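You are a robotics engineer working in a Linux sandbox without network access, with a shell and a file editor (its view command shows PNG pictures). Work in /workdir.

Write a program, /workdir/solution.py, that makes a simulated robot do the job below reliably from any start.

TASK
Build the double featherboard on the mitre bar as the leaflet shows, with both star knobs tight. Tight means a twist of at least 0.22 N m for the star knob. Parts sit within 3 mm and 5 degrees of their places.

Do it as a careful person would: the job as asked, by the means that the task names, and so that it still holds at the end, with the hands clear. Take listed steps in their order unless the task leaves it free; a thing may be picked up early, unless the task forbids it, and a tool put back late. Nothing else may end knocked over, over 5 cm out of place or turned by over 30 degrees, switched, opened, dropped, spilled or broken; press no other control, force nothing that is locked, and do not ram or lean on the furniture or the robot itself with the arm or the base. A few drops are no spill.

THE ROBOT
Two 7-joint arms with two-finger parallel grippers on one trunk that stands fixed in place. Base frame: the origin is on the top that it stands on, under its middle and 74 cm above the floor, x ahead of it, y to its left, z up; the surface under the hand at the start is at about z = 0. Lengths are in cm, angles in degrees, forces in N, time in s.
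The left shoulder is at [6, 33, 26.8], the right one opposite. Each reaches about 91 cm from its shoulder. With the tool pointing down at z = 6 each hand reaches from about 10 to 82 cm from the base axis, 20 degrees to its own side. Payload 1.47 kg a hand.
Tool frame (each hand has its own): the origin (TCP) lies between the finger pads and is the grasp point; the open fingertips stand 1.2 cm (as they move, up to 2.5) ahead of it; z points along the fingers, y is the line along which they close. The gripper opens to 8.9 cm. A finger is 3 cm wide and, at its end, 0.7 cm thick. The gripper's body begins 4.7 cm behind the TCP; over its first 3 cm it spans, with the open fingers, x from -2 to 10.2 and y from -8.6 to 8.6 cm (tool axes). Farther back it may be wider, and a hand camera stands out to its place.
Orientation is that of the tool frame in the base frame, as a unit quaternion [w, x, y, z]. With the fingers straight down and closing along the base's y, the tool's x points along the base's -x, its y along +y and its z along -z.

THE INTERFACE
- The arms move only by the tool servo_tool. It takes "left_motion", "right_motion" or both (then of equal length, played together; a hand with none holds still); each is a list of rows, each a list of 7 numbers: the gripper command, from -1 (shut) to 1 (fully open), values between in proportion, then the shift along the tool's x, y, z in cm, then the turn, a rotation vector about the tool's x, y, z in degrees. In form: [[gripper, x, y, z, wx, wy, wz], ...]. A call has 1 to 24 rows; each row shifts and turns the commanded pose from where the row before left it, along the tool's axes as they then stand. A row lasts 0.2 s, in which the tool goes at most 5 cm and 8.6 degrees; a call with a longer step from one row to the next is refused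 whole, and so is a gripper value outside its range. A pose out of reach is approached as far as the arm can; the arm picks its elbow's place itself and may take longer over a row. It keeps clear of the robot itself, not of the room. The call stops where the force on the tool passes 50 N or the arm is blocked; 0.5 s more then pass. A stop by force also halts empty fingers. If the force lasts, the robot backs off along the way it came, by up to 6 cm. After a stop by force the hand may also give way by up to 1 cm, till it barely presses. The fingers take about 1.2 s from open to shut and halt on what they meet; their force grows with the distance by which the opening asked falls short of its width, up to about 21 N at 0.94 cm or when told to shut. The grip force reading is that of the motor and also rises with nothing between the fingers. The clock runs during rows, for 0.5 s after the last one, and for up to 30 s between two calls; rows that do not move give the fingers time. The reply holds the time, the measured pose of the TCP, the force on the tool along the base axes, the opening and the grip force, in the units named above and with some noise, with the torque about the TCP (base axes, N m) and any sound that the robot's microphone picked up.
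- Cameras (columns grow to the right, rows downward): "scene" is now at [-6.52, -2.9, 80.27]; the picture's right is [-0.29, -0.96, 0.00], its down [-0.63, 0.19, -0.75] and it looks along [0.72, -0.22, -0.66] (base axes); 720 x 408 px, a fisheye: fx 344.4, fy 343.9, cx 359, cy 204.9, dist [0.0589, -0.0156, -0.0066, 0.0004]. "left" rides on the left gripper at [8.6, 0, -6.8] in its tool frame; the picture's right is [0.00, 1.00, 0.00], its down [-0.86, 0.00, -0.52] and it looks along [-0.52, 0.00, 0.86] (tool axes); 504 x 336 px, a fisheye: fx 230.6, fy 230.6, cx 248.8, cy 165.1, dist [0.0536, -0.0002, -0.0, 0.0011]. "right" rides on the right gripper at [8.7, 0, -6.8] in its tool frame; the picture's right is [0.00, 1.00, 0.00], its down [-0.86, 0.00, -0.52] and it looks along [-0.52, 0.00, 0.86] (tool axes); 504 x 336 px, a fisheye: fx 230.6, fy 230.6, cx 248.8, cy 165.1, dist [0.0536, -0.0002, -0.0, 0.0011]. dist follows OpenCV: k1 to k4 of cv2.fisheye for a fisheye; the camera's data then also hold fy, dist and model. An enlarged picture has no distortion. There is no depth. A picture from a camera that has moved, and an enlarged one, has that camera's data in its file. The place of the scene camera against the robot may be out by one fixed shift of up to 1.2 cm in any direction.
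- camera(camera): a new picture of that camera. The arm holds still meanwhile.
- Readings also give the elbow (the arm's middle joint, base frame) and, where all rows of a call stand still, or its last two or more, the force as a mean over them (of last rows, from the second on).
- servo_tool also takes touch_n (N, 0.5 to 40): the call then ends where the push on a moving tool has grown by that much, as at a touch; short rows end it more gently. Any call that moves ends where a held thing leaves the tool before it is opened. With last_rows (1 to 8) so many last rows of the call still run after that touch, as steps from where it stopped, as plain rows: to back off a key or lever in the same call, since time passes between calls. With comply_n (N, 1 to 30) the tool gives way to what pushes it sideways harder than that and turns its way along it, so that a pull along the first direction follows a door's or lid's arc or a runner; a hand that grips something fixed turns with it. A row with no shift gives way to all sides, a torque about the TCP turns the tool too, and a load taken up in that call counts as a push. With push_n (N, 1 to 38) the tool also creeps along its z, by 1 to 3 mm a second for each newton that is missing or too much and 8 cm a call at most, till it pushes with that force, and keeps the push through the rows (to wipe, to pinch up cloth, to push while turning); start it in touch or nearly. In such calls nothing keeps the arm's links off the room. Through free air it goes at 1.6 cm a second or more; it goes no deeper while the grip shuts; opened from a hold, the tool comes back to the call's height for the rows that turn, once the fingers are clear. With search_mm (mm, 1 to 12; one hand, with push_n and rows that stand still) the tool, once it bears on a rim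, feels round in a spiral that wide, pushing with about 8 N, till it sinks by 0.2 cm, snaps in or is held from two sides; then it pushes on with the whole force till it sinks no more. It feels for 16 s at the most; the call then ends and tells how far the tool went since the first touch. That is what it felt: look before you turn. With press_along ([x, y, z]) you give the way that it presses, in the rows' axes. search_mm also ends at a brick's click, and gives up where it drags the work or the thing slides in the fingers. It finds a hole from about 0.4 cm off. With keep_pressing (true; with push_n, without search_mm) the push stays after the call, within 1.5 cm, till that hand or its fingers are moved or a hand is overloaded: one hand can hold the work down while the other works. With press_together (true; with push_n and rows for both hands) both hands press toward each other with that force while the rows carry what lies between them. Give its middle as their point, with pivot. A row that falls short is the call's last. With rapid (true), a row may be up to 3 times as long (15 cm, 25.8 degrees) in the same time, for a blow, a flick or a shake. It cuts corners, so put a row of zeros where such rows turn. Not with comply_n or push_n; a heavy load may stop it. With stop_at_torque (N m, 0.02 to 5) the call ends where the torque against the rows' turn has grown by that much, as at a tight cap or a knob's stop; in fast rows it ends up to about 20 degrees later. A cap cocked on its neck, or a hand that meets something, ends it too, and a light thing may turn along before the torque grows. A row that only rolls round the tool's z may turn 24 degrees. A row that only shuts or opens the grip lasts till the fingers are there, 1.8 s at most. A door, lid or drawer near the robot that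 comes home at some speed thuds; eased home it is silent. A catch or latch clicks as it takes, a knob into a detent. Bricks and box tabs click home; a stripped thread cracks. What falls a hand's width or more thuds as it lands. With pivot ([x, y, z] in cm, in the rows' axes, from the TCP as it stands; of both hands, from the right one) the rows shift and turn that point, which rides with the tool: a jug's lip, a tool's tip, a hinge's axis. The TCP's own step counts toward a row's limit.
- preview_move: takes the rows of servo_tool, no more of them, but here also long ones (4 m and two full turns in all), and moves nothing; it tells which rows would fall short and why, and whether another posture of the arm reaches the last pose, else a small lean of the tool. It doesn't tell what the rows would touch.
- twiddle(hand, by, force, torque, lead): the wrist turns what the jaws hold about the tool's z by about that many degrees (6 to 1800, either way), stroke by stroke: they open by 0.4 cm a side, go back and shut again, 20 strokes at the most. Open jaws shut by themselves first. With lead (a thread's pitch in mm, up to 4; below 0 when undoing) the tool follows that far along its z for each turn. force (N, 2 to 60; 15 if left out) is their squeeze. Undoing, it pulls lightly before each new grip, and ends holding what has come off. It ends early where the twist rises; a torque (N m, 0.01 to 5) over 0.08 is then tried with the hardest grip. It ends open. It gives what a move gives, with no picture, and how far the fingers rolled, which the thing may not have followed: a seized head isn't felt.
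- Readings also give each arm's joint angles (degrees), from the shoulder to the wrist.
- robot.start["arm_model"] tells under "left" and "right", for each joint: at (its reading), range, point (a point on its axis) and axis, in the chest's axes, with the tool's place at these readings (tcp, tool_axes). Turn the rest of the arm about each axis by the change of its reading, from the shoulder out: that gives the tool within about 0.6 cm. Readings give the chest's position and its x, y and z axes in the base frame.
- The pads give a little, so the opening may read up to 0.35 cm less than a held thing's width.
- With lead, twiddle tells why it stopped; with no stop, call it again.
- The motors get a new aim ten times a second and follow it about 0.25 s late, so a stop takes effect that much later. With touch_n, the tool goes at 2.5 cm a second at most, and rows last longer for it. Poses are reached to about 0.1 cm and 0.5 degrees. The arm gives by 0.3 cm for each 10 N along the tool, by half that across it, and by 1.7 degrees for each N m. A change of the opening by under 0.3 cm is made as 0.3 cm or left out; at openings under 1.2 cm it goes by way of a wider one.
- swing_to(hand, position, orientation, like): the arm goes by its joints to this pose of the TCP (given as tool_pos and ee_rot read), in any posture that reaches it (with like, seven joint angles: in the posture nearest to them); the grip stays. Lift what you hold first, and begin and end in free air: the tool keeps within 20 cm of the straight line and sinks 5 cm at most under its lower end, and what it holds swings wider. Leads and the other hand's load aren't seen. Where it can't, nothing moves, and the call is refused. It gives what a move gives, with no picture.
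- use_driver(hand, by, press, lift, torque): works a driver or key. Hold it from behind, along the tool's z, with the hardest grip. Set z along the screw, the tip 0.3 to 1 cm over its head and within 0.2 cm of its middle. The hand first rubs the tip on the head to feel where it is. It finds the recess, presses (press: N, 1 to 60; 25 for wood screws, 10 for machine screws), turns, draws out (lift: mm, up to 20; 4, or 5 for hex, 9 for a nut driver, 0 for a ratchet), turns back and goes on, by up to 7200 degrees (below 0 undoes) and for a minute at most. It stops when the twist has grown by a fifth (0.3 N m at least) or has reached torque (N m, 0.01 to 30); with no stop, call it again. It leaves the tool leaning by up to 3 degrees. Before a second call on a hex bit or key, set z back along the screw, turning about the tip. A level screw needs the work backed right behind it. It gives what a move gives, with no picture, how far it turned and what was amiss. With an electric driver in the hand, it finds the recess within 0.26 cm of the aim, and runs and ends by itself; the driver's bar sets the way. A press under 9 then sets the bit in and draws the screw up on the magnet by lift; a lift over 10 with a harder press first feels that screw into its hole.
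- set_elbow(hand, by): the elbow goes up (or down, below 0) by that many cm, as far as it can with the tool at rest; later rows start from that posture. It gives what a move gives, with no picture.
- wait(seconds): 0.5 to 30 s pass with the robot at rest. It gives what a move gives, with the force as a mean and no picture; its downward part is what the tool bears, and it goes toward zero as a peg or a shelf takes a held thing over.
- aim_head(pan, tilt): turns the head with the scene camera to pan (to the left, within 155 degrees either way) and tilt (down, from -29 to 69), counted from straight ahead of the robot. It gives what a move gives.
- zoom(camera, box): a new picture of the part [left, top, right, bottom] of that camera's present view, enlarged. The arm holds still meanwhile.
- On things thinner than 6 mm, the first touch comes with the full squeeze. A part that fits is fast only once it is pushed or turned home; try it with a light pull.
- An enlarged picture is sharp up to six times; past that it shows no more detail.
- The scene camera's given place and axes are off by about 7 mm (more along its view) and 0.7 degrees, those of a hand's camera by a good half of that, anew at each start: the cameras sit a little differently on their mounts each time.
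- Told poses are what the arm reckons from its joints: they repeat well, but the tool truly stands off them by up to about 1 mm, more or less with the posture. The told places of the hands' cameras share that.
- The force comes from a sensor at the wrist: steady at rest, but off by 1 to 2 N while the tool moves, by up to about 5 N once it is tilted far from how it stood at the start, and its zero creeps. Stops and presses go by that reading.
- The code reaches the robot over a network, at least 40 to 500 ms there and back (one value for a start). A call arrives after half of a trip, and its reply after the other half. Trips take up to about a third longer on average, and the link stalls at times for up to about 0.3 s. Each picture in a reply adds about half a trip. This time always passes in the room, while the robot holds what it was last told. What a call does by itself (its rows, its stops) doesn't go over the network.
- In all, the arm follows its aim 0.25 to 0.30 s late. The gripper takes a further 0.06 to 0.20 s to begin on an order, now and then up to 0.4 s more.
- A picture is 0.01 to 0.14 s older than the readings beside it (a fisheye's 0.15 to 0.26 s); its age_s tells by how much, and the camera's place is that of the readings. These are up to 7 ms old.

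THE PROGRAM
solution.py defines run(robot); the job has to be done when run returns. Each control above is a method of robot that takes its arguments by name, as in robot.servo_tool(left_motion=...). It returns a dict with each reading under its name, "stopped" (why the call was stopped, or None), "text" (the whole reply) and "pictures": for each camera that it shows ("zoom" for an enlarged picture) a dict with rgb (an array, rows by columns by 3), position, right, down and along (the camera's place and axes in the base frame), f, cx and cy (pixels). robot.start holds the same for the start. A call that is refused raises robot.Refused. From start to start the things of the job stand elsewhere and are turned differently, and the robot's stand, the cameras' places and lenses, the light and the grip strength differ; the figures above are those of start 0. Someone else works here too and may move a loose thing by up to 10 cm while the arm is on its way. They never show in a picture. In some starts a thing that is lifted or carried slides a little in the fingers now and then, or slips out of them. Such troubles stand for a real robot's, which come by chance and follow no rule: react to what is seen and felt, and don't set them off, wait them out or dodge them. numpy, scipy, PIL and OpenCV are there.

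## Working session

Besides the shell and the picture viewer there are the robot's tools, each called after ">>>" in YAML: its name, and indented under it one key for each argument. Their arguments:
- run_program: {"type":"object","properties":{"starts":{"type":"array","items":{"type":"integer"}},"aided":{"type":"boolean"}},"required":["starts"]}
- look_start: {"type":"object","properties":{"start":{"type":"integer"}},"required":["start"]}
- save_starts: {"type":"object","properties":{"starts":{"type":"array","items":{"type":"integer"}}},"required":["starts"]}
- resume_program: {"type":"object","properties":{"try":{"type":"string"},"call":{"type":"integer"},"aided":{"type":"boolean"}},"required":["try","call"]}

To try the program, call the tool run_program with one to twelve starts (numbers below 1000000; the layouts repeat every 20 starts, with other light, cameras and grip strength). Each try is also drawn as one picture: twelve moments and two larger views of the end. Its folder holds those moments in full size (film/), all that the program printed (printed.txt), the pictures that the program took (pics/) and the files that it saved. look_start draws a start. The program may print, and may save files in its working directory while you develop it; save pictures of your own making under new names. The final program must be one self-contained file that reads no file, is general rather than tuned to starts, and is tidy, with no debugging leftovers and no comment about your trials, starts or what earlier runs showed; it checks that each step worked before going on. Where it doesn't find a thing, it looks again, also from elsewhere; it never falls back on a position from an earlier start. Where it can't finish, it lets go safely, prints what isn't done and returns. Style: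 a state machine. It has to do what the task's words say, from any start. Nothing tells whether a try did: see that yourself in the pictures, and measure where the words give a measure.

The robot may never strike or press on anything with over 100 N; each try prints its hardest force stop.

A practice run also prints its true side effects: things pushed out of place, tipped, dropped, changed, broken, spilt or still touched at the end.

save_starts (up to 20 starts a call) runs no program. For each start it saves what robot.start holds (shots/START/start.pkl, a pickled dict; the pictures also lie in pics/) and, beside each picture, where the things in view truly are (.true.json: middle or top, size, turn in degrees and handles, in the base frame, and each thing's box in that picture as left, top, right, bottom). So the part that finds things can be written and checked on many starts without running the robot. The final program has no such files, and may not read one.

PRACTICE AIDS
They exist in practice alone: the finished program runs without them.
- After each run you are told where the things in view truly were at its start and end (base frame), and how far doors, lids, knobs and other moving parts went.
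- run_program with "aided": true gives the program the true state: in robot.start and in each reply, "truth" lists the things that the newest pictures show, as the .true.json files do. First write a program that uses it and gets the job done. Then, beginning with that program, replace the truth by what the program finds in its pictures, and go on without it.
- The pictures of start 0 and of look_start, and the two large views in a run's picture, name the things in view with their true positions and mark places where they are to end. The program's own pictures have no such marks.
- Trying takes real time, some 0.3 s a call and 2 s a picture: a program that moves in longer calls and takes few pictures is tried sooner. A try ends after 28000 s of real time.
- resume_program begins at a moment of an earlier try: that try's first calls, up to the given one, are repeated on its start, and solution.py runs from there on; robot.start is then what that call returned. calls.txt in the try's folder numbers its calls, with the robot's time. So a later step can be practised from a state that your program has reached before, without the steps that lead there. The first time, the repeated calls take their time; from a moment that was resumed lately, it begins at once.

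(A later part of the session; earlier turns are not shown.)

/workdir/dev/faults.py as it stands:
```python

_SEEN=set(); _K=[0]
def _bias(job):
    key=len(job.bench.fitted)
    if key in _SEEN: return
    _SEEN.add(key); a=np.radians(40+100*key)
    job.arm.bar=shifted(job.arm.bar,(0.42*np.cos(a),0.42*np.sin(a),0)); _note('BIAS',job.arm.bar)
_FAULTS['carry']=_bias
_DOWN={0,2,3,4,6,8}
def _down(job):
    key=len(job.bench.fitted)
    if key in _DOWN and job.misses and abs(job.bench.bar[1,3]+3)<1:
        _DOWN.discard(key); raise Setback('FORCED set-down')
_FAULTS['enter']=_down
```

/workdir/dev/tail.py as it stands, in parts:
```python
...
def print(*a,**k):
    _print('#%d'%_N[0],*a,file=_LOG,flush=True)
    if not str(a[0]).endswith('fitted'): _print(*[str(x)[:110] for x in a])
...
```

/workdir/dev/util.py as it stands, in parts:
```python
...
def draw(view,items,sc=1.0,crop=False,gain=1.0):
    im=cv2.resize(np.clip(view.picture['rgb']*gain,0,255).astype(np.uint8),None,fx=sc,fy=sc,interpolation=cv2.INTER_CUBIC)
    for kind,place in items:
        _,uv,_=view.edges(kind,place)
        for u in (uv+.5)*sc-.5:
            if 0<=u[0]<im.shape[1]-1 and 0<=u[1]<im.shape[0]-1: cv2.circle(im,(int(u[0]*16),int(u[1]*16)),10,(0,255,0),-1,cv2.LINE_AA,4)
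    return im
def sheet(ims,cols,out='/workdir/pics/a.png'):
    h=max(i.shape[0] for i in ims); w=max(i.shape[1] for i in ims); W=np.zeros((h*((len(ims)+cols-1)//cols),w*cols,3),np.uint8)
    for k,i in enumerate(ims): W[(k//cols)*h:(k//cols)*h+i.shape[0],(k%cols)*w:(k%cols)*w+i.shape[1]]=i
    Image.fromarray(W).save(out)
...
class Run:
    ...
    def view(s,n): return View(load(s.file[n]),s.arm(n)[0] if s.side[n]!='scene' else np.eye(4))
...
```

```bash
cd /workdir; R=runs/063_start7802; grep -v "^   truth" $R/trace.txt | awk '($1>=364 && $1<=368)||($1>=380 && $1<=386)' | cut -c1-130; awk '/zoom/{n=$1} /^   truth/{ if (n>350 && n<530) print n, $0 }' $R/trace.txt | python3 -c "
import sys,re
last=None
for l in sys.stdin:
    k=re.findall(r\"\('thick washer', (\[[^\]]*\]), ([-\d.]+), (\d+)\)\",l)
    k=[x for x in k if '9.3]' not in x[0] and '9.2]' not in x[0]]
    if k!=last: print(l.split()[0],k)
    last=k
"; cd dev; python3 - <<'EOF'
import util
r=util.Run('063_start7802')
ims=[util.draw(r.view(n),[],sc=0.75,gain=1.3) for n in (358,364,374,380,399,488,494,513)]
util.sheet(ims,4)
EOF
```

```text
364 zoom {'camera': 'left', 'box': [218, 148, 273, 195]}
365 servo_tool left 650.7 [27.69, 8.03, 8.92] F [-0.4, 0.2, 0.2] T [-0.03, -0.05, 0.0] w 4.05 e 27.32 j4 154.4 j7 146.3 g 0.2  
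366 servo_tool left 653.3 [27.58, 8.02, 5.37] F [-0.6, 0.0, -0.1] T [0.03, -0.08, -0.01] w 4.05 e 26.89 j4 156.3 j7 150.7 g 0.0  
367 servo_tool left 655.2 [27.68, 7.93, 5.64] F [-0.7, -0.2, 1.8] T [0.05, -0.05, -0.02] w 0.0 e 26.91 j4 156.0 j7 150.4 g 15.3 st
368 servo_tool left 656.6 [27.71, 7.9, 5.69] F [0.2, -0.9, 2.0] T [0.05, -0.05, -0.02] w 1.2 e 26.91 j4 155.9 j7 150.3 g 0.0  
380 zoom {'camera': 'left', 'box': [217, 144, 275, 199]}
381 servo_tool left 682.2 [28.58, 9.87, 19.94] F [-0.7, -0.3, 0.3] T [0.05, -0.1, 0.0] w 4.05 e 27.5 j4 151.1 j7 -80.3 g 0.2  
382 swing_to left 686.7 [28.58, 8.67, 20.01] F [-0.5, -0.1, 0.1] T [0.02, -0.06, -0.01] w 4.05 e 28.5 j4 144.8 j7 98.3 g 0.1  
383 servo_tool left 687.9 [28.61, 8.67, 15.01] F [0.3, -0.3, 0.6] T [0.05, 0.03, 0.0] w 4.05 e 28.1 j4 149.8 j7 98.7 g 0.0  
384 servo_tool left 691.4 [28.53, 8.66, 8.91] F [-0.3, -0.4, 0.7] T [0.06, -0.04, -0.01] w 4.05 e 27.31 j4 154.4 j7 101.0 g 0.1  
385 servo_tool left 694.0 [28.52, 8.65, 5.4] F [-0.6, -0.3, 0.5] T [0.06, -0.08, 0.0] w 4.05 e 27.2 j4 156.2 j7 105.9 g 0.2  
386 servo_tool left 695.6 [28.52, 8.63, 5.54] F [-0.4, -0.2, 0.3] T [0.03, -0.06, -0.01] w 0.0 e 27.21 j4 156.1 j7 105.5 g 15.4 st
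352 [('[27.6, 8.0, 3.0]', '91.0', '174')]
374 [('[28.6, 8.7, 2.9]', '79.0', '174')]
393 [('[28.5, 8.7, 2.9]', '79.0', '180')]
412 [('[28.6, 8.7, 2.9]', '79.0', '180')]
431 [('[28.5, 8.8, 2.9]', '77.0', '180')]
450 [('[28.6, 8.8, 2.9]', '78.0', '180')]
469 [('[28.5, 8.7, 2.9]', '79.0', '180')]
488 [('[28.0, 9.4, 2.7]', '81.0', '150')]
507 [('[28.1, 9.8, 2.6]', '85.0', '156')]
513 [('[36.1, 10.6, 2.1]', '49.0', '180')]
```

View /workdir/pics/a.png

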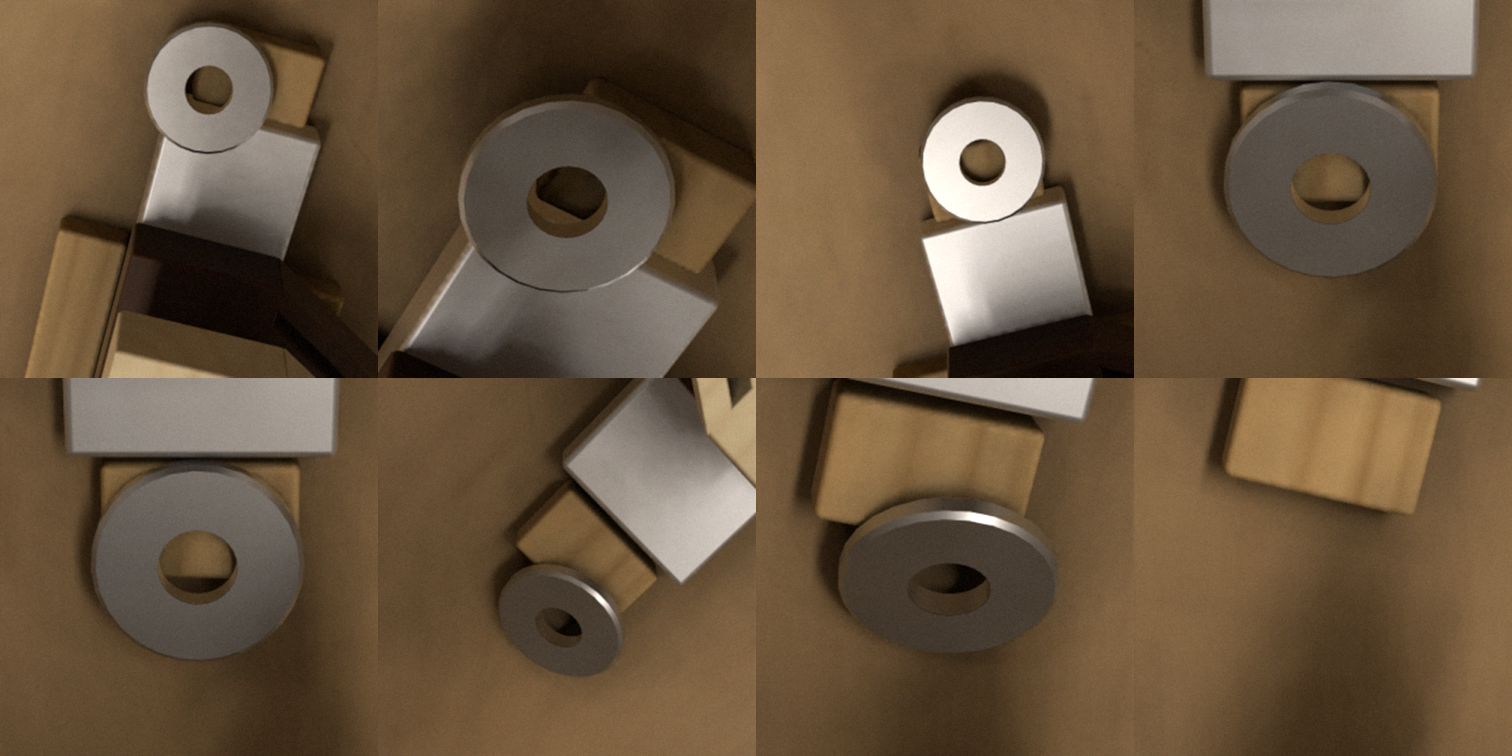

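```bash
cd /workdir; wc -l src/*; cat dev/build.sh; grep -n "CRADLE" src/*.py
```

```text
  107 src/1_geometry.py
  249 src/2_shapes.py
  435 src/3_vision.py
  268 src/4_arm.py
  240 src/5_bench.py
  573 src/6_job.py
 1872 total
#!/bin/bash
# build.sh            -> clean solution.py
# build.sh dev [run/job_N.pkl|-] [faults.py] -> with logging tail, resume state and faults
cd /workdir; cat src/[0-9]_*.py > solution.py; cp solution.py dev/sol.py
[ -n "$1" ] && cat dev/tail.py >> solution.py
if [ -n "$2" ] && [ "$2" != "-" ]; then python3 -c "
import sys,zlib,base64,re
print('_RESUME=(%s,%r)'%(re.search(r'job_(\d+)',sys.argv[1]).group(1),base64.b64encode(zlib.compress(open(sys.argv[1],'rb').read())).decode()))" "$2" >> solution.py; fi
[ -n "$3" ] && cat "$3" >> solution.py
python3 -m py_compile solution.py && python3 -m pyflakes dev/sol.py 2>/dev/null; true
src/2_shapes.py:198:CRADLE = replace(BAR, height=BAR_THICKNESS, outline=rectangle(2.9, 12.0))
src/5_bench.py:89:        return [Sighting(CRADLE, self.bar, 1.0)] + [one for one in self.stack() if one.kind.long]
src/5_bench.py:138:        points = [polygon(CRADLE.outline, 0.8, 0.4)]
```

```bash
cd /workdir; cat src/5_bench.py
```

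```text
# ---------------------------------------------------------------- the bench

BOARD = (-10.0, -39.0, 22.0, 39.0)      # the kit board, from the bar in its cradle
LOW_CARRY = BOARD_TOP + 4.3
MAX_TILT = 35.0                         # a part that leans more has to be stood up first
MAX_LEAN = 62.0                         # leaning more, the wrist would meet the board
PARKING = 27.0                          # an idle hand waits this far to its side of the bar's middle
PUSH_LENGTH = 14                        # takes a wedged part past the stack
MAX_OVERHANG = 0.45                     # fingertips farther below a part would meet the stack too soon


@dataclass
class Grasp:
    tool: np.ndarray
    opening: float

    @property
    def near(self):
        return self.tool @ pose((0, 0, -3.5))

    @property
    def over(self):
        return at_height(self.near, TRAVEL_Z)

    def clearance_on_way(self, obstacles):
        down = np.linspace(self.over[:3, 3], self.near[:3, 3], 12)
        way = np.vstack([down, np.linspace(self.near[:3, 3], self.tool[:3, 3], 4)]) - self.tool[:3, 3]
        return hand_clearance(self.tool, self.opening, (obstacles - way[:, None]).reshape(-1, 3))

    def resembles(self, other):
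        return apart(self.tool, other.tool) < 1.5 and angle_between(self.tool, other.tool) < 25


def hides(obstacles, point, camera):
    """Whether the obstacles stand between a point and a camera."""
    offsets, way = obstacles - point, unit(camera[:3, 3] - point)
    return bool(np.any((offsets @ way > 1.5) & (np.linalg.norm(np.cross(offsets, way), axis=1) < 1.2)))


def holds_on(part, best_yaw):
    """Ways to take a part: the fingertips' pose, a point that they must pass, and a cost."""
    kind, place = part.kind, part.place
    tilt = tilt_of(place)
    if tilt <= MAX_TILT or kind.long:
        first = 90 if kind.period else best_yaw - yaw_of(place)
        yaws = first + np.arange(0, 360, min(kind.period, 180) or 15)
        offsets = (0, 0.9, -0.9, 2.5, -2.5) if kind.long else (0, 0.9, -0.9)
        for yaw, lean, offset in product(yaws, (0, 10, -10, 20, -20), offsets):
            tips = pointing_down((kind.grip_x, 0, kind.grip_z), yaw) @ leaning(lean) @ pose((offset, 0, 0))
            yield place @ tips, apply(place, (kind.grip_x, 0, kind.height)), abs(lean) / 60 + abs(offset) / 6
        return
    if tilt > 180 - MAX_TILT:
        yaws = yaw_of(place) + 90 + np.arange(0, 360, kind.period or 30)
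    else:
        heading = np.degrees(np.arctan2(-place[1, 2], -place[0, 2]))
        yaws = (heading, heading + 180) if kind.reversible else (heading,)
    for yaw, ease in product(yaws, (0, 10, 20, 30)):
        lean = ease - np.clip(tilt - MAX_LEAN, 0, 20)
        yield pointing_down(part.middle, yaw) @ leaning(lean) @ pose((0.6, 0, 0.7)), part.middle, ease / 30


class Bench:
    """What is known to lie where, and where that leaves room for a hand."""

    def __init__(self):
        self.bar = None
        self.todo = leaflet_steps()
        self.fitted = []
        self.loose = []
        self.stands = []
        self.last_seen = {}
        self.false_leads = []
        self.failed_grasps = []
        self.barred_way = np.zeros(3)

    def work_yaw(self, arm):
        """The fingers close across the bar, with the camera on the inner side."""
        return yaw_of(self.bar) + 90 * arm.outward

    def halves(self):
        x, y = self.bar[:2, 3]
        return [(x + BOARD[0] - 5, y + low, x + BOARD[2] + 2, y + low + 48) for low in (-45, -3)]

    def stack(self):
        return [Sighting(step.kind, self.bar @ step.place, 1.0) for step in self.fitted]

    def tiers(self):
        """What a part may come to lie on: the bar in its cradle and the long parts of the stack."""
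        return [Sighting(CRADLE, self.bar, 1.0)] + [one for one in self.stack() if one.kind.long]

    def floors_in(self, box, kind):
        """The heights to which a part may have fallen, each with its share of box."""
        yield BOARD_TOP, box
        floors = [apply(one.place, one.kind.hull) for one in self.tiers()]
        if kind.long:    # it may hang on the studs' tips
            floors.append(apply(self.bar, [(x, y, STUD_TOP) for x, y in rectangle(2.5, 2.5)]))
        for points in floors:
            low, high = np.maximum(box[:2], points.min(0)[:2]), np.minimum(box[2:], points.max(0)[:2])
            if all(low < high):
                yield points[:, 2].max(), (*low, *high)

    def loose_in(self, view, kinds, box, fallen=False):
        """The parts of these kinds that show in box and are neither look-alikes nor fitted."""
        alike = {step.kind for step in self.todo if any(step.kind.resembles(kind) for kind in kinds)}
        found = [one for kind in alike
                 for one in sightings(view, kind, box, BOARD_TOP + np.array(kind.rests))]
        if fallen:
            kinds = [form for kind in kinds for form in kind.forms]
            found += [one for kind in kinds for height, share in self.floors_in(box, kind)
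                      for one in strays(view, kind, share, height, self.floor_under)]
        found = [one for one in found if not any(map(one.agrees_with, self.false_leads))
                 and (one.kind.long or one.kind.lowest(one.place) > self.floor_under(one.middle) - 0.6)]
        return [one for one in distinct(view, found) if one.kind in kinds and not any(
            one.kind.resembles(other.kind) and seem_apart(view, one, other) < 1.0 for other in self.stack())]

    def add(self, found):
        """Notes the sightings; of two that show the same part, the better one stays."""
        candidates, self.loose = sorted(self.loose + found, key=lambda one: -one.merit), []
        for one in candidates:
            alike = [other for other in self.loose if other.kind.name == one.kind.name]
            if all(apart(one.place, other.place) > 2 for other in alike):
                self.loose.append(one)

    def note_fall(self, part):
        """Expects a part that left the fingers to lie right below, and puts it first in line."""
        part.place = level(*part.place[:2, 3], self.floor_under(part.middle), yaw_of(part.place))
        part.match = part.tint = 1.0
        self.last_seen[self.todo[0].kind], self.false_leads = part.place, []

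    def floor_under(self, point):
        """The height of what lies highest there: the stack, the kit board or the table."""
        x, y, _ = apply(inverse(self.bar), point)
        tops = [one.place[2, 3] + one.kind.height for one in self.tiers() if one.kind.covers(x, y)]
        return max(tops, default=BOARD_TOP if BOARD[0] < x < BOARD[2] and BOARD[1] < y < BOARD[3] else 0.0)

    def obstacles(self, part):
        """Points on the cradle, the studs, the stands and all parts but this one."""
        points = [polygon(CRADLE.outline, 0.8, 0.4)]
        points += [segment((0, y, 0), (0, y, STUD_TOP), 0.4) for y in STUDS]
        if part.kind.lowest(part.place) < BOARD_TOP - 0.8:
            points.append(polygon([BOARD[:2], BOARD[2:0:-1], BOARD[2:], BOARD[::3]], 0.0, 0.5))
        others = [one for one in self.stack() + self.loose if one is not part]
        return np.vstack([apply(self.bar, np.vstack(points)[:, :3]), *self.stands]
                         + [np.vstack([apply(one.place, one.kind.solid), *one.stand]) for one in others])

    def within_reach(self, arm, tool):
        """Whether the arm gets there clear of the leaflet, the other hand and whatever stands beside."""
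        x, y, _ = apply(inverse(self.bar) @ tool, [(0, 0, 0), (0, 0, -WRIST_LENGTH), arm.camera[:3, 3]]).T
        return (x.max() < BOARD[2] and np.abs(y).max() < (BOARD[3] + 2 if leans(tool) else SIDE_ROOM)
                and (-arm.outward * y).max() < PARKING - 10 and arm.reaches(tool))

    def view_of(self, arm, part):
        """A pose from which the hand's camera sees the part, as near as may be to that of the grasp."""
        grasp = self.grasp_for(arm, part)
        if grasp:
            return grasp.over
        over = pointing_down((*part.middle[:2], TRAVEL_Z + 3), self.work_yaw(arm))
        return over @ level(0, 0, 0, 180 * hides(self.obstacles(part), part.middle, over @ arm.camera))

    def grasp_for(self, arm, part):
        """The grasp within reach, if any, that has the best hold, view and room round the hand."""
        kind, best_yaw = part.kind, self.work_yaw(arm)
        floor = min(self.floor_under(part.middle), kind.lowest(part.place) + 0.3)
        deepest = max(floor - 0.03, kind.lowest(part.place) - MAX_OVERHANG)
        obstacles = self.obstacles(part)
        obstacles = obstacles[obstacles[:, 2] > floor + 0.05]
        closest = obstacles[np.argsort(np.linalg.norm(obstacles - part.middle, axis=1))[:900]]
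        options = []
        for (tips, point, cost), extra in product(holds_on(part, best_yaw), (1.6, 0.9)):
            tool, opening = tips @ pose((0, 0, -fingertips(kind.width))), kind.width + extra
            lowest = min(finger_corners(tool, gap)[:, 2].min() for gap in (kind.width, opening))
            back = UP - tool[2, 1] * tool[:3, 1]    # upward, with the part still midway between the fingers
            grasp = Grasp(shifted(tool, max(deepest - lowest, 0) * back / back[2]), opening)
            overlap = fingertips(kind.width) - apply(inverse(grasp.tool), point)[2]
            room = hand_clearance(grasp.tool, opening, closest)
            if overlap > 0.12 and room > 0:
                cost += abs(wrapped(yaw_of(tool) - best_yaw)) / 400 - min(room, 0.6)
                cost += 0.5 * sum(map(grasp.resembles, self.failed_grasps))
                cost += sum(hides(obstacles, part.middle, at @ arm.camera) for at in (grasp.over, grasp.near))
                if kind is WASHER:    # pinched where it overhangs, it flips away
                    cost += 0.5 * any(self.floor_under(part.middle + side * tool[:3, 1]) < floor - 0.4
                                      for side in (-1.3, 1.3))
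                options.append((cost - min(overlap, 0.5) - extra / 7, grasp))
        for _, grasp in sorted(options, key=lambda option: option[0]):
            if grasp.clearance_on_way(obstacles) > 0 and self.within_reach(arm, grasp.tool):
                return grasp
        return None

    def push_for(self, arm, part):
        """Where shut fingers come down at the end of a part on the board, and the way to push it."""
        obstacles, hull = self.obstacles(part), apply(part.place, part.kind.hull) - part.middle
        yaws = yaw_of(part.place if part.kind.long else self.bar) + np.array([0, 180])
        ways = sorted((level(0, 0, 0, yaw)[:3, 1] for yaw in yaws), key=lambda way: -(hull @ way).min())
        asides = (0, 0.6, -0.6, 1.2, -1.2) if part.kind.lowest(part.place) < BOARD_TOP + 1 else ()
        pushes = sorted(product(asides, ways, yaws), key=lambda push: push[1] @ self.barred_way > 0.5)
        for aside, way, yaw in pushes:
            start = part.middle + ((hull @ way).min() - 1.8) * way + aside * np.cross(UP, way)
            tool = pointing_down(start + fingertips(0) * UP, yaw)
            room = [hand_clearance(shifted(tool, far * way), 0.0, obstacles) for far in range(PUSH_LENGTH)]
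            if (min(Grasp(tool, 0.0).clearance_on_way(obstacles), *room) > 0 and self.within_reach(arm, tool)
                    and self.floor_under(part.middle + (PUSH_LENGTH + 4) * way) == BOARD_TOP):
                return tool, way
        raise Setback(f"the {arm.side} hand cannot get at the {part.kind.name}")

    def route(self, part, goal):
        """How far a part can be carried low on its way to goal, and the height that clears the rest."""
        obstacles = self.obstacles(part)
        way = np.linspace((0, 0), goal[:2, 3] - part.place[:2, 3], 20)
        gaps = np.linalg.norm(part.place[:2, 3] + way[:, None] - obstacles[:, :2], axis=2)
        heights = ((gaps < part.kind.radius + 5) * obstacles[:, 2]).max(1) + 1.4
        low = max(np.argmax(heights > LOW_CARRY) - 1, 0)
        return np.r_[way[low], 0], max(heights.max(), STUD_TIP + 1.5)

    def rest_for(self, arm, part, grip):
        """Gives a held part a free spot, where it can be taken again; returns the tool pose for it.

        The part comes to stand as upright as the hand can lean.
        """
        kind, obstacles = part.kind, self.obstacles(part)
        tallness = np.maximum(obstacles[:, 2] - BOARD_TOP - 1.0, 0)
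        berths = 2.0 if kind.long else 2.0 + tallness    # a round part may topple and need the hand any way
        lean = np.degrees(np.arctan2(grip[0, 2], -grip[2, 2]))
        lean = np.clip(wrapped(lean - 50, 180 if kind.reversible else 360) + 50, -20, MAX_LEAN)
        spots = apply(self.bar, [(x, y, 0) for x in np.arange(BOARD[0] + 4, BOARD[2] - 5, 2.0)
                                 for y in np.arange(BOARD[1] + 4, BOARD[3] - 3, 2.0)])
        for point in sorted(spots, key=lambda point: np.linalg.norm(point - part.middle)):
            for turn in (0,) if kind.long else (0, 30, -30, 60, -60):
                tool = pointing_down((0, 0, 0), self.work_yaw(arm) + turn) @ leaning(lean)
                anchor = np.r_[apply(tool @ grip, kind.middle)[:2], kind.lowest(tool @ grip)]
                tool = shifted(tool, point - anchor)
                part.place = tool @ grip
                hull = apply(part.place, kind.hull[::3])
                if (all(self.floor_under(corner) == BOARD_TOP for corner in hull)
                        and np.all(np.linalg.norm(hull[:, None, :2] - obstacles[:, :2], axis=2) > berths)
                        and hand_clearance(tool, kind.width + 1.6, obstacles) > 0.8
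                        and self.within_reach(arm, tool) and self.grasp_for(arm, part)):
                    return tool
        raise Setback(f"there is no free spot for the {kind.name}")
```

```bash
cd /workdir; sed -n 1,300p src/6_job.py
```

```text
# ---------------------------------------------------------------- the job

THREAD_PITCH_MM = 1.25
KNOB_TORQUE = 0.35
LEAST_KNOB_TURN = 1400
MAX_RETRIES = 14
MAX_BUMPS = 1
MAX_SWING = 28.0
HAND_OVER = (40.0, 0.0, 30.0)
ARM_ERROR = 0.4     # how far a hand may stand off its readings, from one posture to the next
CALIBRATION_VIEWS = ((-55, 3, 5), (40, -4, -5), (100, 4, -4), (155, -3, 5), (0, 4, 5), (0, -3, -6))
SEARCH_VIEWS = ((7, 26), (12, 9), (-6, 9), (-6, -9), (12, -9), (7, -26))
FEELING_OFFSETS = [(0, 0, 0)] * 2 + [radius * level(0, 0, 0, yaw + side)[:3, 1]
                                     for radius, gap in ((0.2, 60), (0.42, 30))
                                     for yaw in range(0, 180, gap) for side in (0, 180)]


class Job:
    """The state machine: each state is a method that returns the next one."""

    def __init__(self, robot):
        self.setbacks = (Setback, robot.Refused, ValueError, cv2.error)     # the last two: a fit broke down
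        self.arms = [Arm(robot, "left"), Arm(robot, "right")]
        self.head = Head(robot)
        self.bench = Bench()
        self.retries = 0                # since the last part was fitted
        self.arm = None                 # the arm at work
        self.studs_seen_by = None       # the arm that has measured them since they were last touched
        self.part = None                # the part being fetched or held
        self.grip = None                # its pose in the tool's frame
        self.sight_error = np.zeros(3)  # what the hand's camera adds to that pose
        self.hanging_force = 0.0        # what the wrist reads while it hangs free
        self.misses = 0                 # times it came down on the studs' tips
        self.felt_tips = STUD_TIP       # their height, by this arm's readings
        self.lifted = False             # it has left the spot where it lay
        self.home = False               # it was felt to be seated, or tight
        self.turned = 0.0               # how far a knob has been screwed on

    def run(self):
        state = self.find_bar
        while state:
            try:
                state = state()
            except self.setbacks as setback:
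                state = self.retry(self.recover, setback)

    def retry(self, state, reason):
        print(reason)
        self.retries += 1
        return self.give_up if self.retries > MAX_RETRIES or self.bumps > MAX_BUMPS else state

    @property
    def bumps(self):
        return sum(arm.bumps for arm in self.arms)

    @property
    def step(self):
        return self.bench.todo[0]

    @property
    def kind(self):
        return self.step.kind

    # ---- helpers

    def park(self, arm):
        """Takes a hand out of the way, its camera turned away from the other hand."""
        x, y = self.bench.bar[:2, 3]
        arm.travel(pointing_down((max(x + 7, 35), y + PARKING * arm.outward, 24), -90 * arm.outward))

    def other(self, arm):
        return self.arms[arm is self.arms[0]]

    def use(self, arm):
        self.park(self.other(arm))
        self.arm = arm

    def use_arm_near(self, place):
        side = place[1, 3] - self.bench.bar[1, 3]
        self.use(self.arms[0 if side > 8 or (side > -8 and place[1, 3] > 6) else 1])

    def stand_over_bar(self, turn=0):
        arm = self.arm
        yaw = self.bench.work_yaw(arm) + turn * arm.outward
        arm.jaws(FULL_OPENING)
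        arm.travel(pointing_down((*arm.bar[:2, 3], CLEAR_Z + 1), yaw))

    def measure_studs(self):
        """Renews this arm's idea of the bar's pose from the studs that have no knob yet."""
        capped = [step.y for step in self.bench.fitted if step.kind is KNOB]
        for turn in (0, 50, 100):
            self.stand_over_bar(turn)
            if self.sees_studs([y for y in STUDS if y not in capped]):
                self.studs_seen_by = self.arm
                return
        if self.kind not in self.bench.last_seen:    # else the part that fell may lie on their tips
            raise Setback("the studs are not where they were")

    def sees_studs(self, studs):
        """Looks for these studs' tips and, if they show, moves the arm's idea of the bar to suit."""
        arm, tips = self.arm, stud_tips(self.step.seat + 1.0, studs)
        view = arm.look(apply(arm.bar, tips.top[:, :3]), 1.6)
        seen = best_fit(view, tips, arm.bar, (0.15, 0.15, 0, 0, 0, 0.6 if len(studs) > 1 else 0), ARM_ERROR)
        if seen.match > 0.45:
            arm.bar = seen.place
        return seen.match > 0.45

    def descend(self, grasp):
        """Brings the open fingers close over a part, feeling for anything in their way."""
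        arm = self.arm
        if apart(arm.aim, grasp.near) > 1 or angle_between(arm.aim, grasp.tool) > 8:
            arm.travel(grasp.over)
        arm.jaws(grasp.opening)
        if arm.aim[2, 3] > max(grasp.near[2, 3], CLEAR_Z) + 1:
            arm.go(at_height(grasp.near, max(grasp.near[2, 3], CLEAR_Z)))
        if arm.move(grasp.near, 2.5, touch_n=6.0):
            self.bench.failed_grasps.append(grasp)
            raise Setback(f"something is in the way to the {self.kind.name}")

    def check_hold(self):
        if not self.arm.holds(self.kind):
            raise Setback(f"the {self.kind.name} slipped in the fingers or out of them")

    def held(self):
        return self.arm.tool @ self.grip

    def look_in_hand(self, way, slack):
        """The part's pose in the tool's frame as the hand's camera sees it, or None."""
        arm, kind = self.arm, self.part.kind
        view = arm.look(apply(self.held(), kind.hull), 0.8)
        self.check_hold()
        view.pose = arm.camera @ arm.mount
        seen = held_place(view, kind, shifted(self.grip, self.sight_error), way, slack)
        return shifted(seen.place, -self.sight_error) if seen.match > 0.4 else None

    def renew_grip(self):
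        """Looks whether the part has slid down or swung in the fingers; tells whether it showed."""
        seen = self.look_in_hand(-UP @ self.arm.tool[:3, :3], 0.02)
        if seen is not None:
            self.grip = seen
        return seen is not None

    def tool_over(self, height):
        """The tool pose that holds the part level over its place, its underside at that height."""
        arm, kind = self.arm, self.kind
        place = at_height(arm.bar @ self.step.place, height) @ pose(FEELING_OFFSETS[self.misses])
        yaw = self.bench.work_yaw(arm) + (120 if kind is KNOB and arm.side == "left" else 0)
        turn = wrapped(yaw - yaw_of(place @ inverse(self.grip)))
        if kind.long:
            turn = kind.period * round(turn / kind.period)
        return place @ level(0, 0, 0, turn) @ inverse(self.grip)

    def convey(self, target, speed):
        """Moves the held part through free air."""
        stopped = self.arm.move(target, speed)
        self.part.place = self.held()
        self.check_hold()
        if stopped:
            raise Setback(f"carrying the {self.kind.name} was stopped: {stopped}")

    def lift_to(self, height, speed):
        rise = height - self.part.kind.lowest(self.held())
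        if rise > 0.1:
            self.convey(shifted(self.arm.aim, rise * UP), speed)

    def bring_over(self, height, speed):
        for target in self.arm.way_to(self.tool_over(height)):
            self.convey(target, speed)

    def sink_to(self, height, speed, force):
        """Lowers the held part's underside to that height; tells whether it touched on the way."""
        drop = self.held()[2, 3] - height
        touched = self.arm.move(shifted(self.arm.aim, -drop * UP), speed, touch_n=force)
        self.check_hold()
        return bool(touched)

    def on_studs(self):
        """Whether the held part is clearly below the studs' tips, as far as the stack leaves room."""
        place = self.held()
        depth = np.clip((STUD_TOP - self.step.seat - MAX_OVERHANG) / 2, 0.3, 0.8)
        return apart(place, self.arm.bar @ self.step.place) < 0.9 and place[2, 3] < STUD_TIP - depth

    def let_go(self):
        """Opens the fingers a little and draws them off the part."""
        arm = self.arm
        if arm.command < -0.9:
            arm.jaws(arm.opening + 1.2)
        if arm.aim[2, 3] < CLEAR_Z:
            arm.move(arm.aim @ pose((0, 0, -2.5)) if tilt_of(arm.aim) < 150 else arm.aim, 4.0)
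            arm.rise(CLEAR_Z + 1, 6.0)

    # ---- states: getting ready

    def find_bar(self):
        """Looks for the mitre bar, with the head turned several ways if need be."""
        box = (12, -32, 52, 32)
        for pan, tilt in ((0, 62), (20, 60), (-20, 60)):
            self.head.turn(pan, tilt)
            found = sightings(self.head.look(box), BAR, box, [BOARD_TOP], slack=1.0)
            if found:
                x, y = found[0].place[:2, 3]
                self.bench.bar = level(x, y, BOARD_TOP, wrapped(yaw_of(found[0].place), 180))
                return self.calibrate
            for arm in self.arms:
                arm.travel(pointing_down((38, 36 * arm.outward, 30), 90 * arm.outward))
        raise Setback("the mitre bar is not in sight")

    def calibrate(self):
        """Learns how a hand's camera truly sits, from views of the bar from several sides."""
        bench, arm = self.bench, next((arm for arm in self.arms if arm.bar is None), None)
        if arm is None:
            return self.survey
        self.use(arm)
        arm.jaws(FULL_OPENING)
        views, bars, cameras = [], [], []
        for turn, x, y in CALIBRATION_VIEWS:
            arm.travel(pointing_down(apply(at_height(bench.bar, TRAVEL_Z), (x, y, 0)),
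                                     bench.work_yaw(arm) + (turn + 7 * self.retries) * arm.outward))
            view = arm.look(apply(bench.bar, BAR.hull), 1.5)
            found = sightings(view, BAR, box_round(bench.bar, 4), BOARD_TOP + np.array([-1, 0, 1]), 1.0)
            if found:
                place = fit([view], BAR, found[0].place, (0.3, 0.3, 0.3, 0.7, 0.7, 1), (0.2, 0.1))[0]
                views.append(view)
                bars.append(place @ level(0, 0, 0, 0 if place[:3, 1] @ bench.bar[:3, 1] > 0 else 180))
                cameras.append(inverse(arm.tool) @ view.told)
        if len(views) < 5:
            raise Setback("the hand's camera does not see the mitre bar well")
        mount, bar = mount_from(views, bars)
        for view in views:
            view.pose = view.told @ mount
        bar, change = fit(views, BAR, bar, (0.2, 0.2, 0, 0, 0, 0.3), (0.15, 0.08, 0.05), (0.2,) * 6)
        if np.median([outline_match(view, BAR, bar) for view in views]) < 0.6:
            raise Setback("the views of the mitre bar do not agree")
        arm.camera = frame(np.mean(cameras, 0)[:3, :3], np.mean(cameras, 0)[:3, 3])
        arm.mount, arm.bar, bench.bar = mount @ change, bar, bar
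        return self.calibrate

    def survey(self):
        """Notes where the loose parts lie, from the head with both arms out of the way."""
        bench = self.bench
        for arm in self.arms:
            self.park(arm)
        self.head.turn(0, 62)
        if not bench.fitted:
            view = self.head.look(box_round(bench.bar, 14))
            for found in sightings(view, BAR, box_round(bench.bar, 4), [BOARD_TOP], 0.3)[:1]:
                seen = level(*found.place[:3, 3], wrapped(yaw_of(found.place), 180))
                self.head.mount = inverse(view.told) @ bench.bar @ inverse(seen) @ view.pose
        bench.loose = []
        views = [(self.head.look(box), box) for box in bench.halves()]
        for view, box in views:
            bench.add(bench.loose_in(view, {step.kind for step in bench.todo}, box))
        known = [one for one in bench.loose if one.kind is self.kind and one.match > 0.75]
        if len(known) < sum(step.kind is self.kind for step in bench.todo):
            for view, box in views:
                bench.add(bench.loose_in(view, [self.kind], box, fallen=True))
        return self.choose

    # ---- states: fetching a part

    def choose(self):
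        """Picks the leaflet's next part, the arm on its side and, of two studs, the farther."""
        bench = self.bench
        known = [one for one in bench.loose if one.kind in self.kind.forms]
        if not known:
            return self.search
        self.part = likeliest(known, bench.bar)
        pair = [step for step in bench.todo if step.kind is self.kind]
        pair.sort(key=lambda step: -max(apart(bench.bar @ step.place, one.place) for one in known))
        bench.todo[:len(pair)] = pair
        self.use_arm_near(self.part.place)
        if self.studs_seen_by is not self.arm:
            self.measure_studs()
        return self.approach

    def search(self):
        """Looks with the hands' cameras where the part was last known to be, then all over the board."""
        bench = self.bench
        spots = [bench.last_seen[self.kind]] if self.kind in bench.last_seen else []
        for place in spots + [bench.bar @ pose((x, y, 0)) for x, y in SEARCH_VIEWS]:
            self.use_arm_near(place)
            over = pointing_down((*place[:2, 3], TRAVEL_Z + 3), bench.work_yaw(self.arm) + 20 * self.retries)
            if self.arm.posture(over) is not None:
                self.arm.jaws(FULL_OPENING)
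                self.arm.travel(over)
                box = box_round(over, 14)
                found = bench.loose_in(self.arm.look(box_corners(box)), [self.kind], box, fallen=True)
                if found:
                    bench.add(found)
                    return self.choose
        bench.false_leads = []
        self.retries += 2
        raise Setback(f"no loose {self.kind.name} is in sight")

    def approach(self):
        """Goes over the part and measures it from high up and from close by."""
        arm, kind, part, bench = self.arm, self.kind, self.part, self.bench
        arm.travel(bench.view_of(arm, part))
        arm.jaws(FULL_OPENING)
        found = []
```

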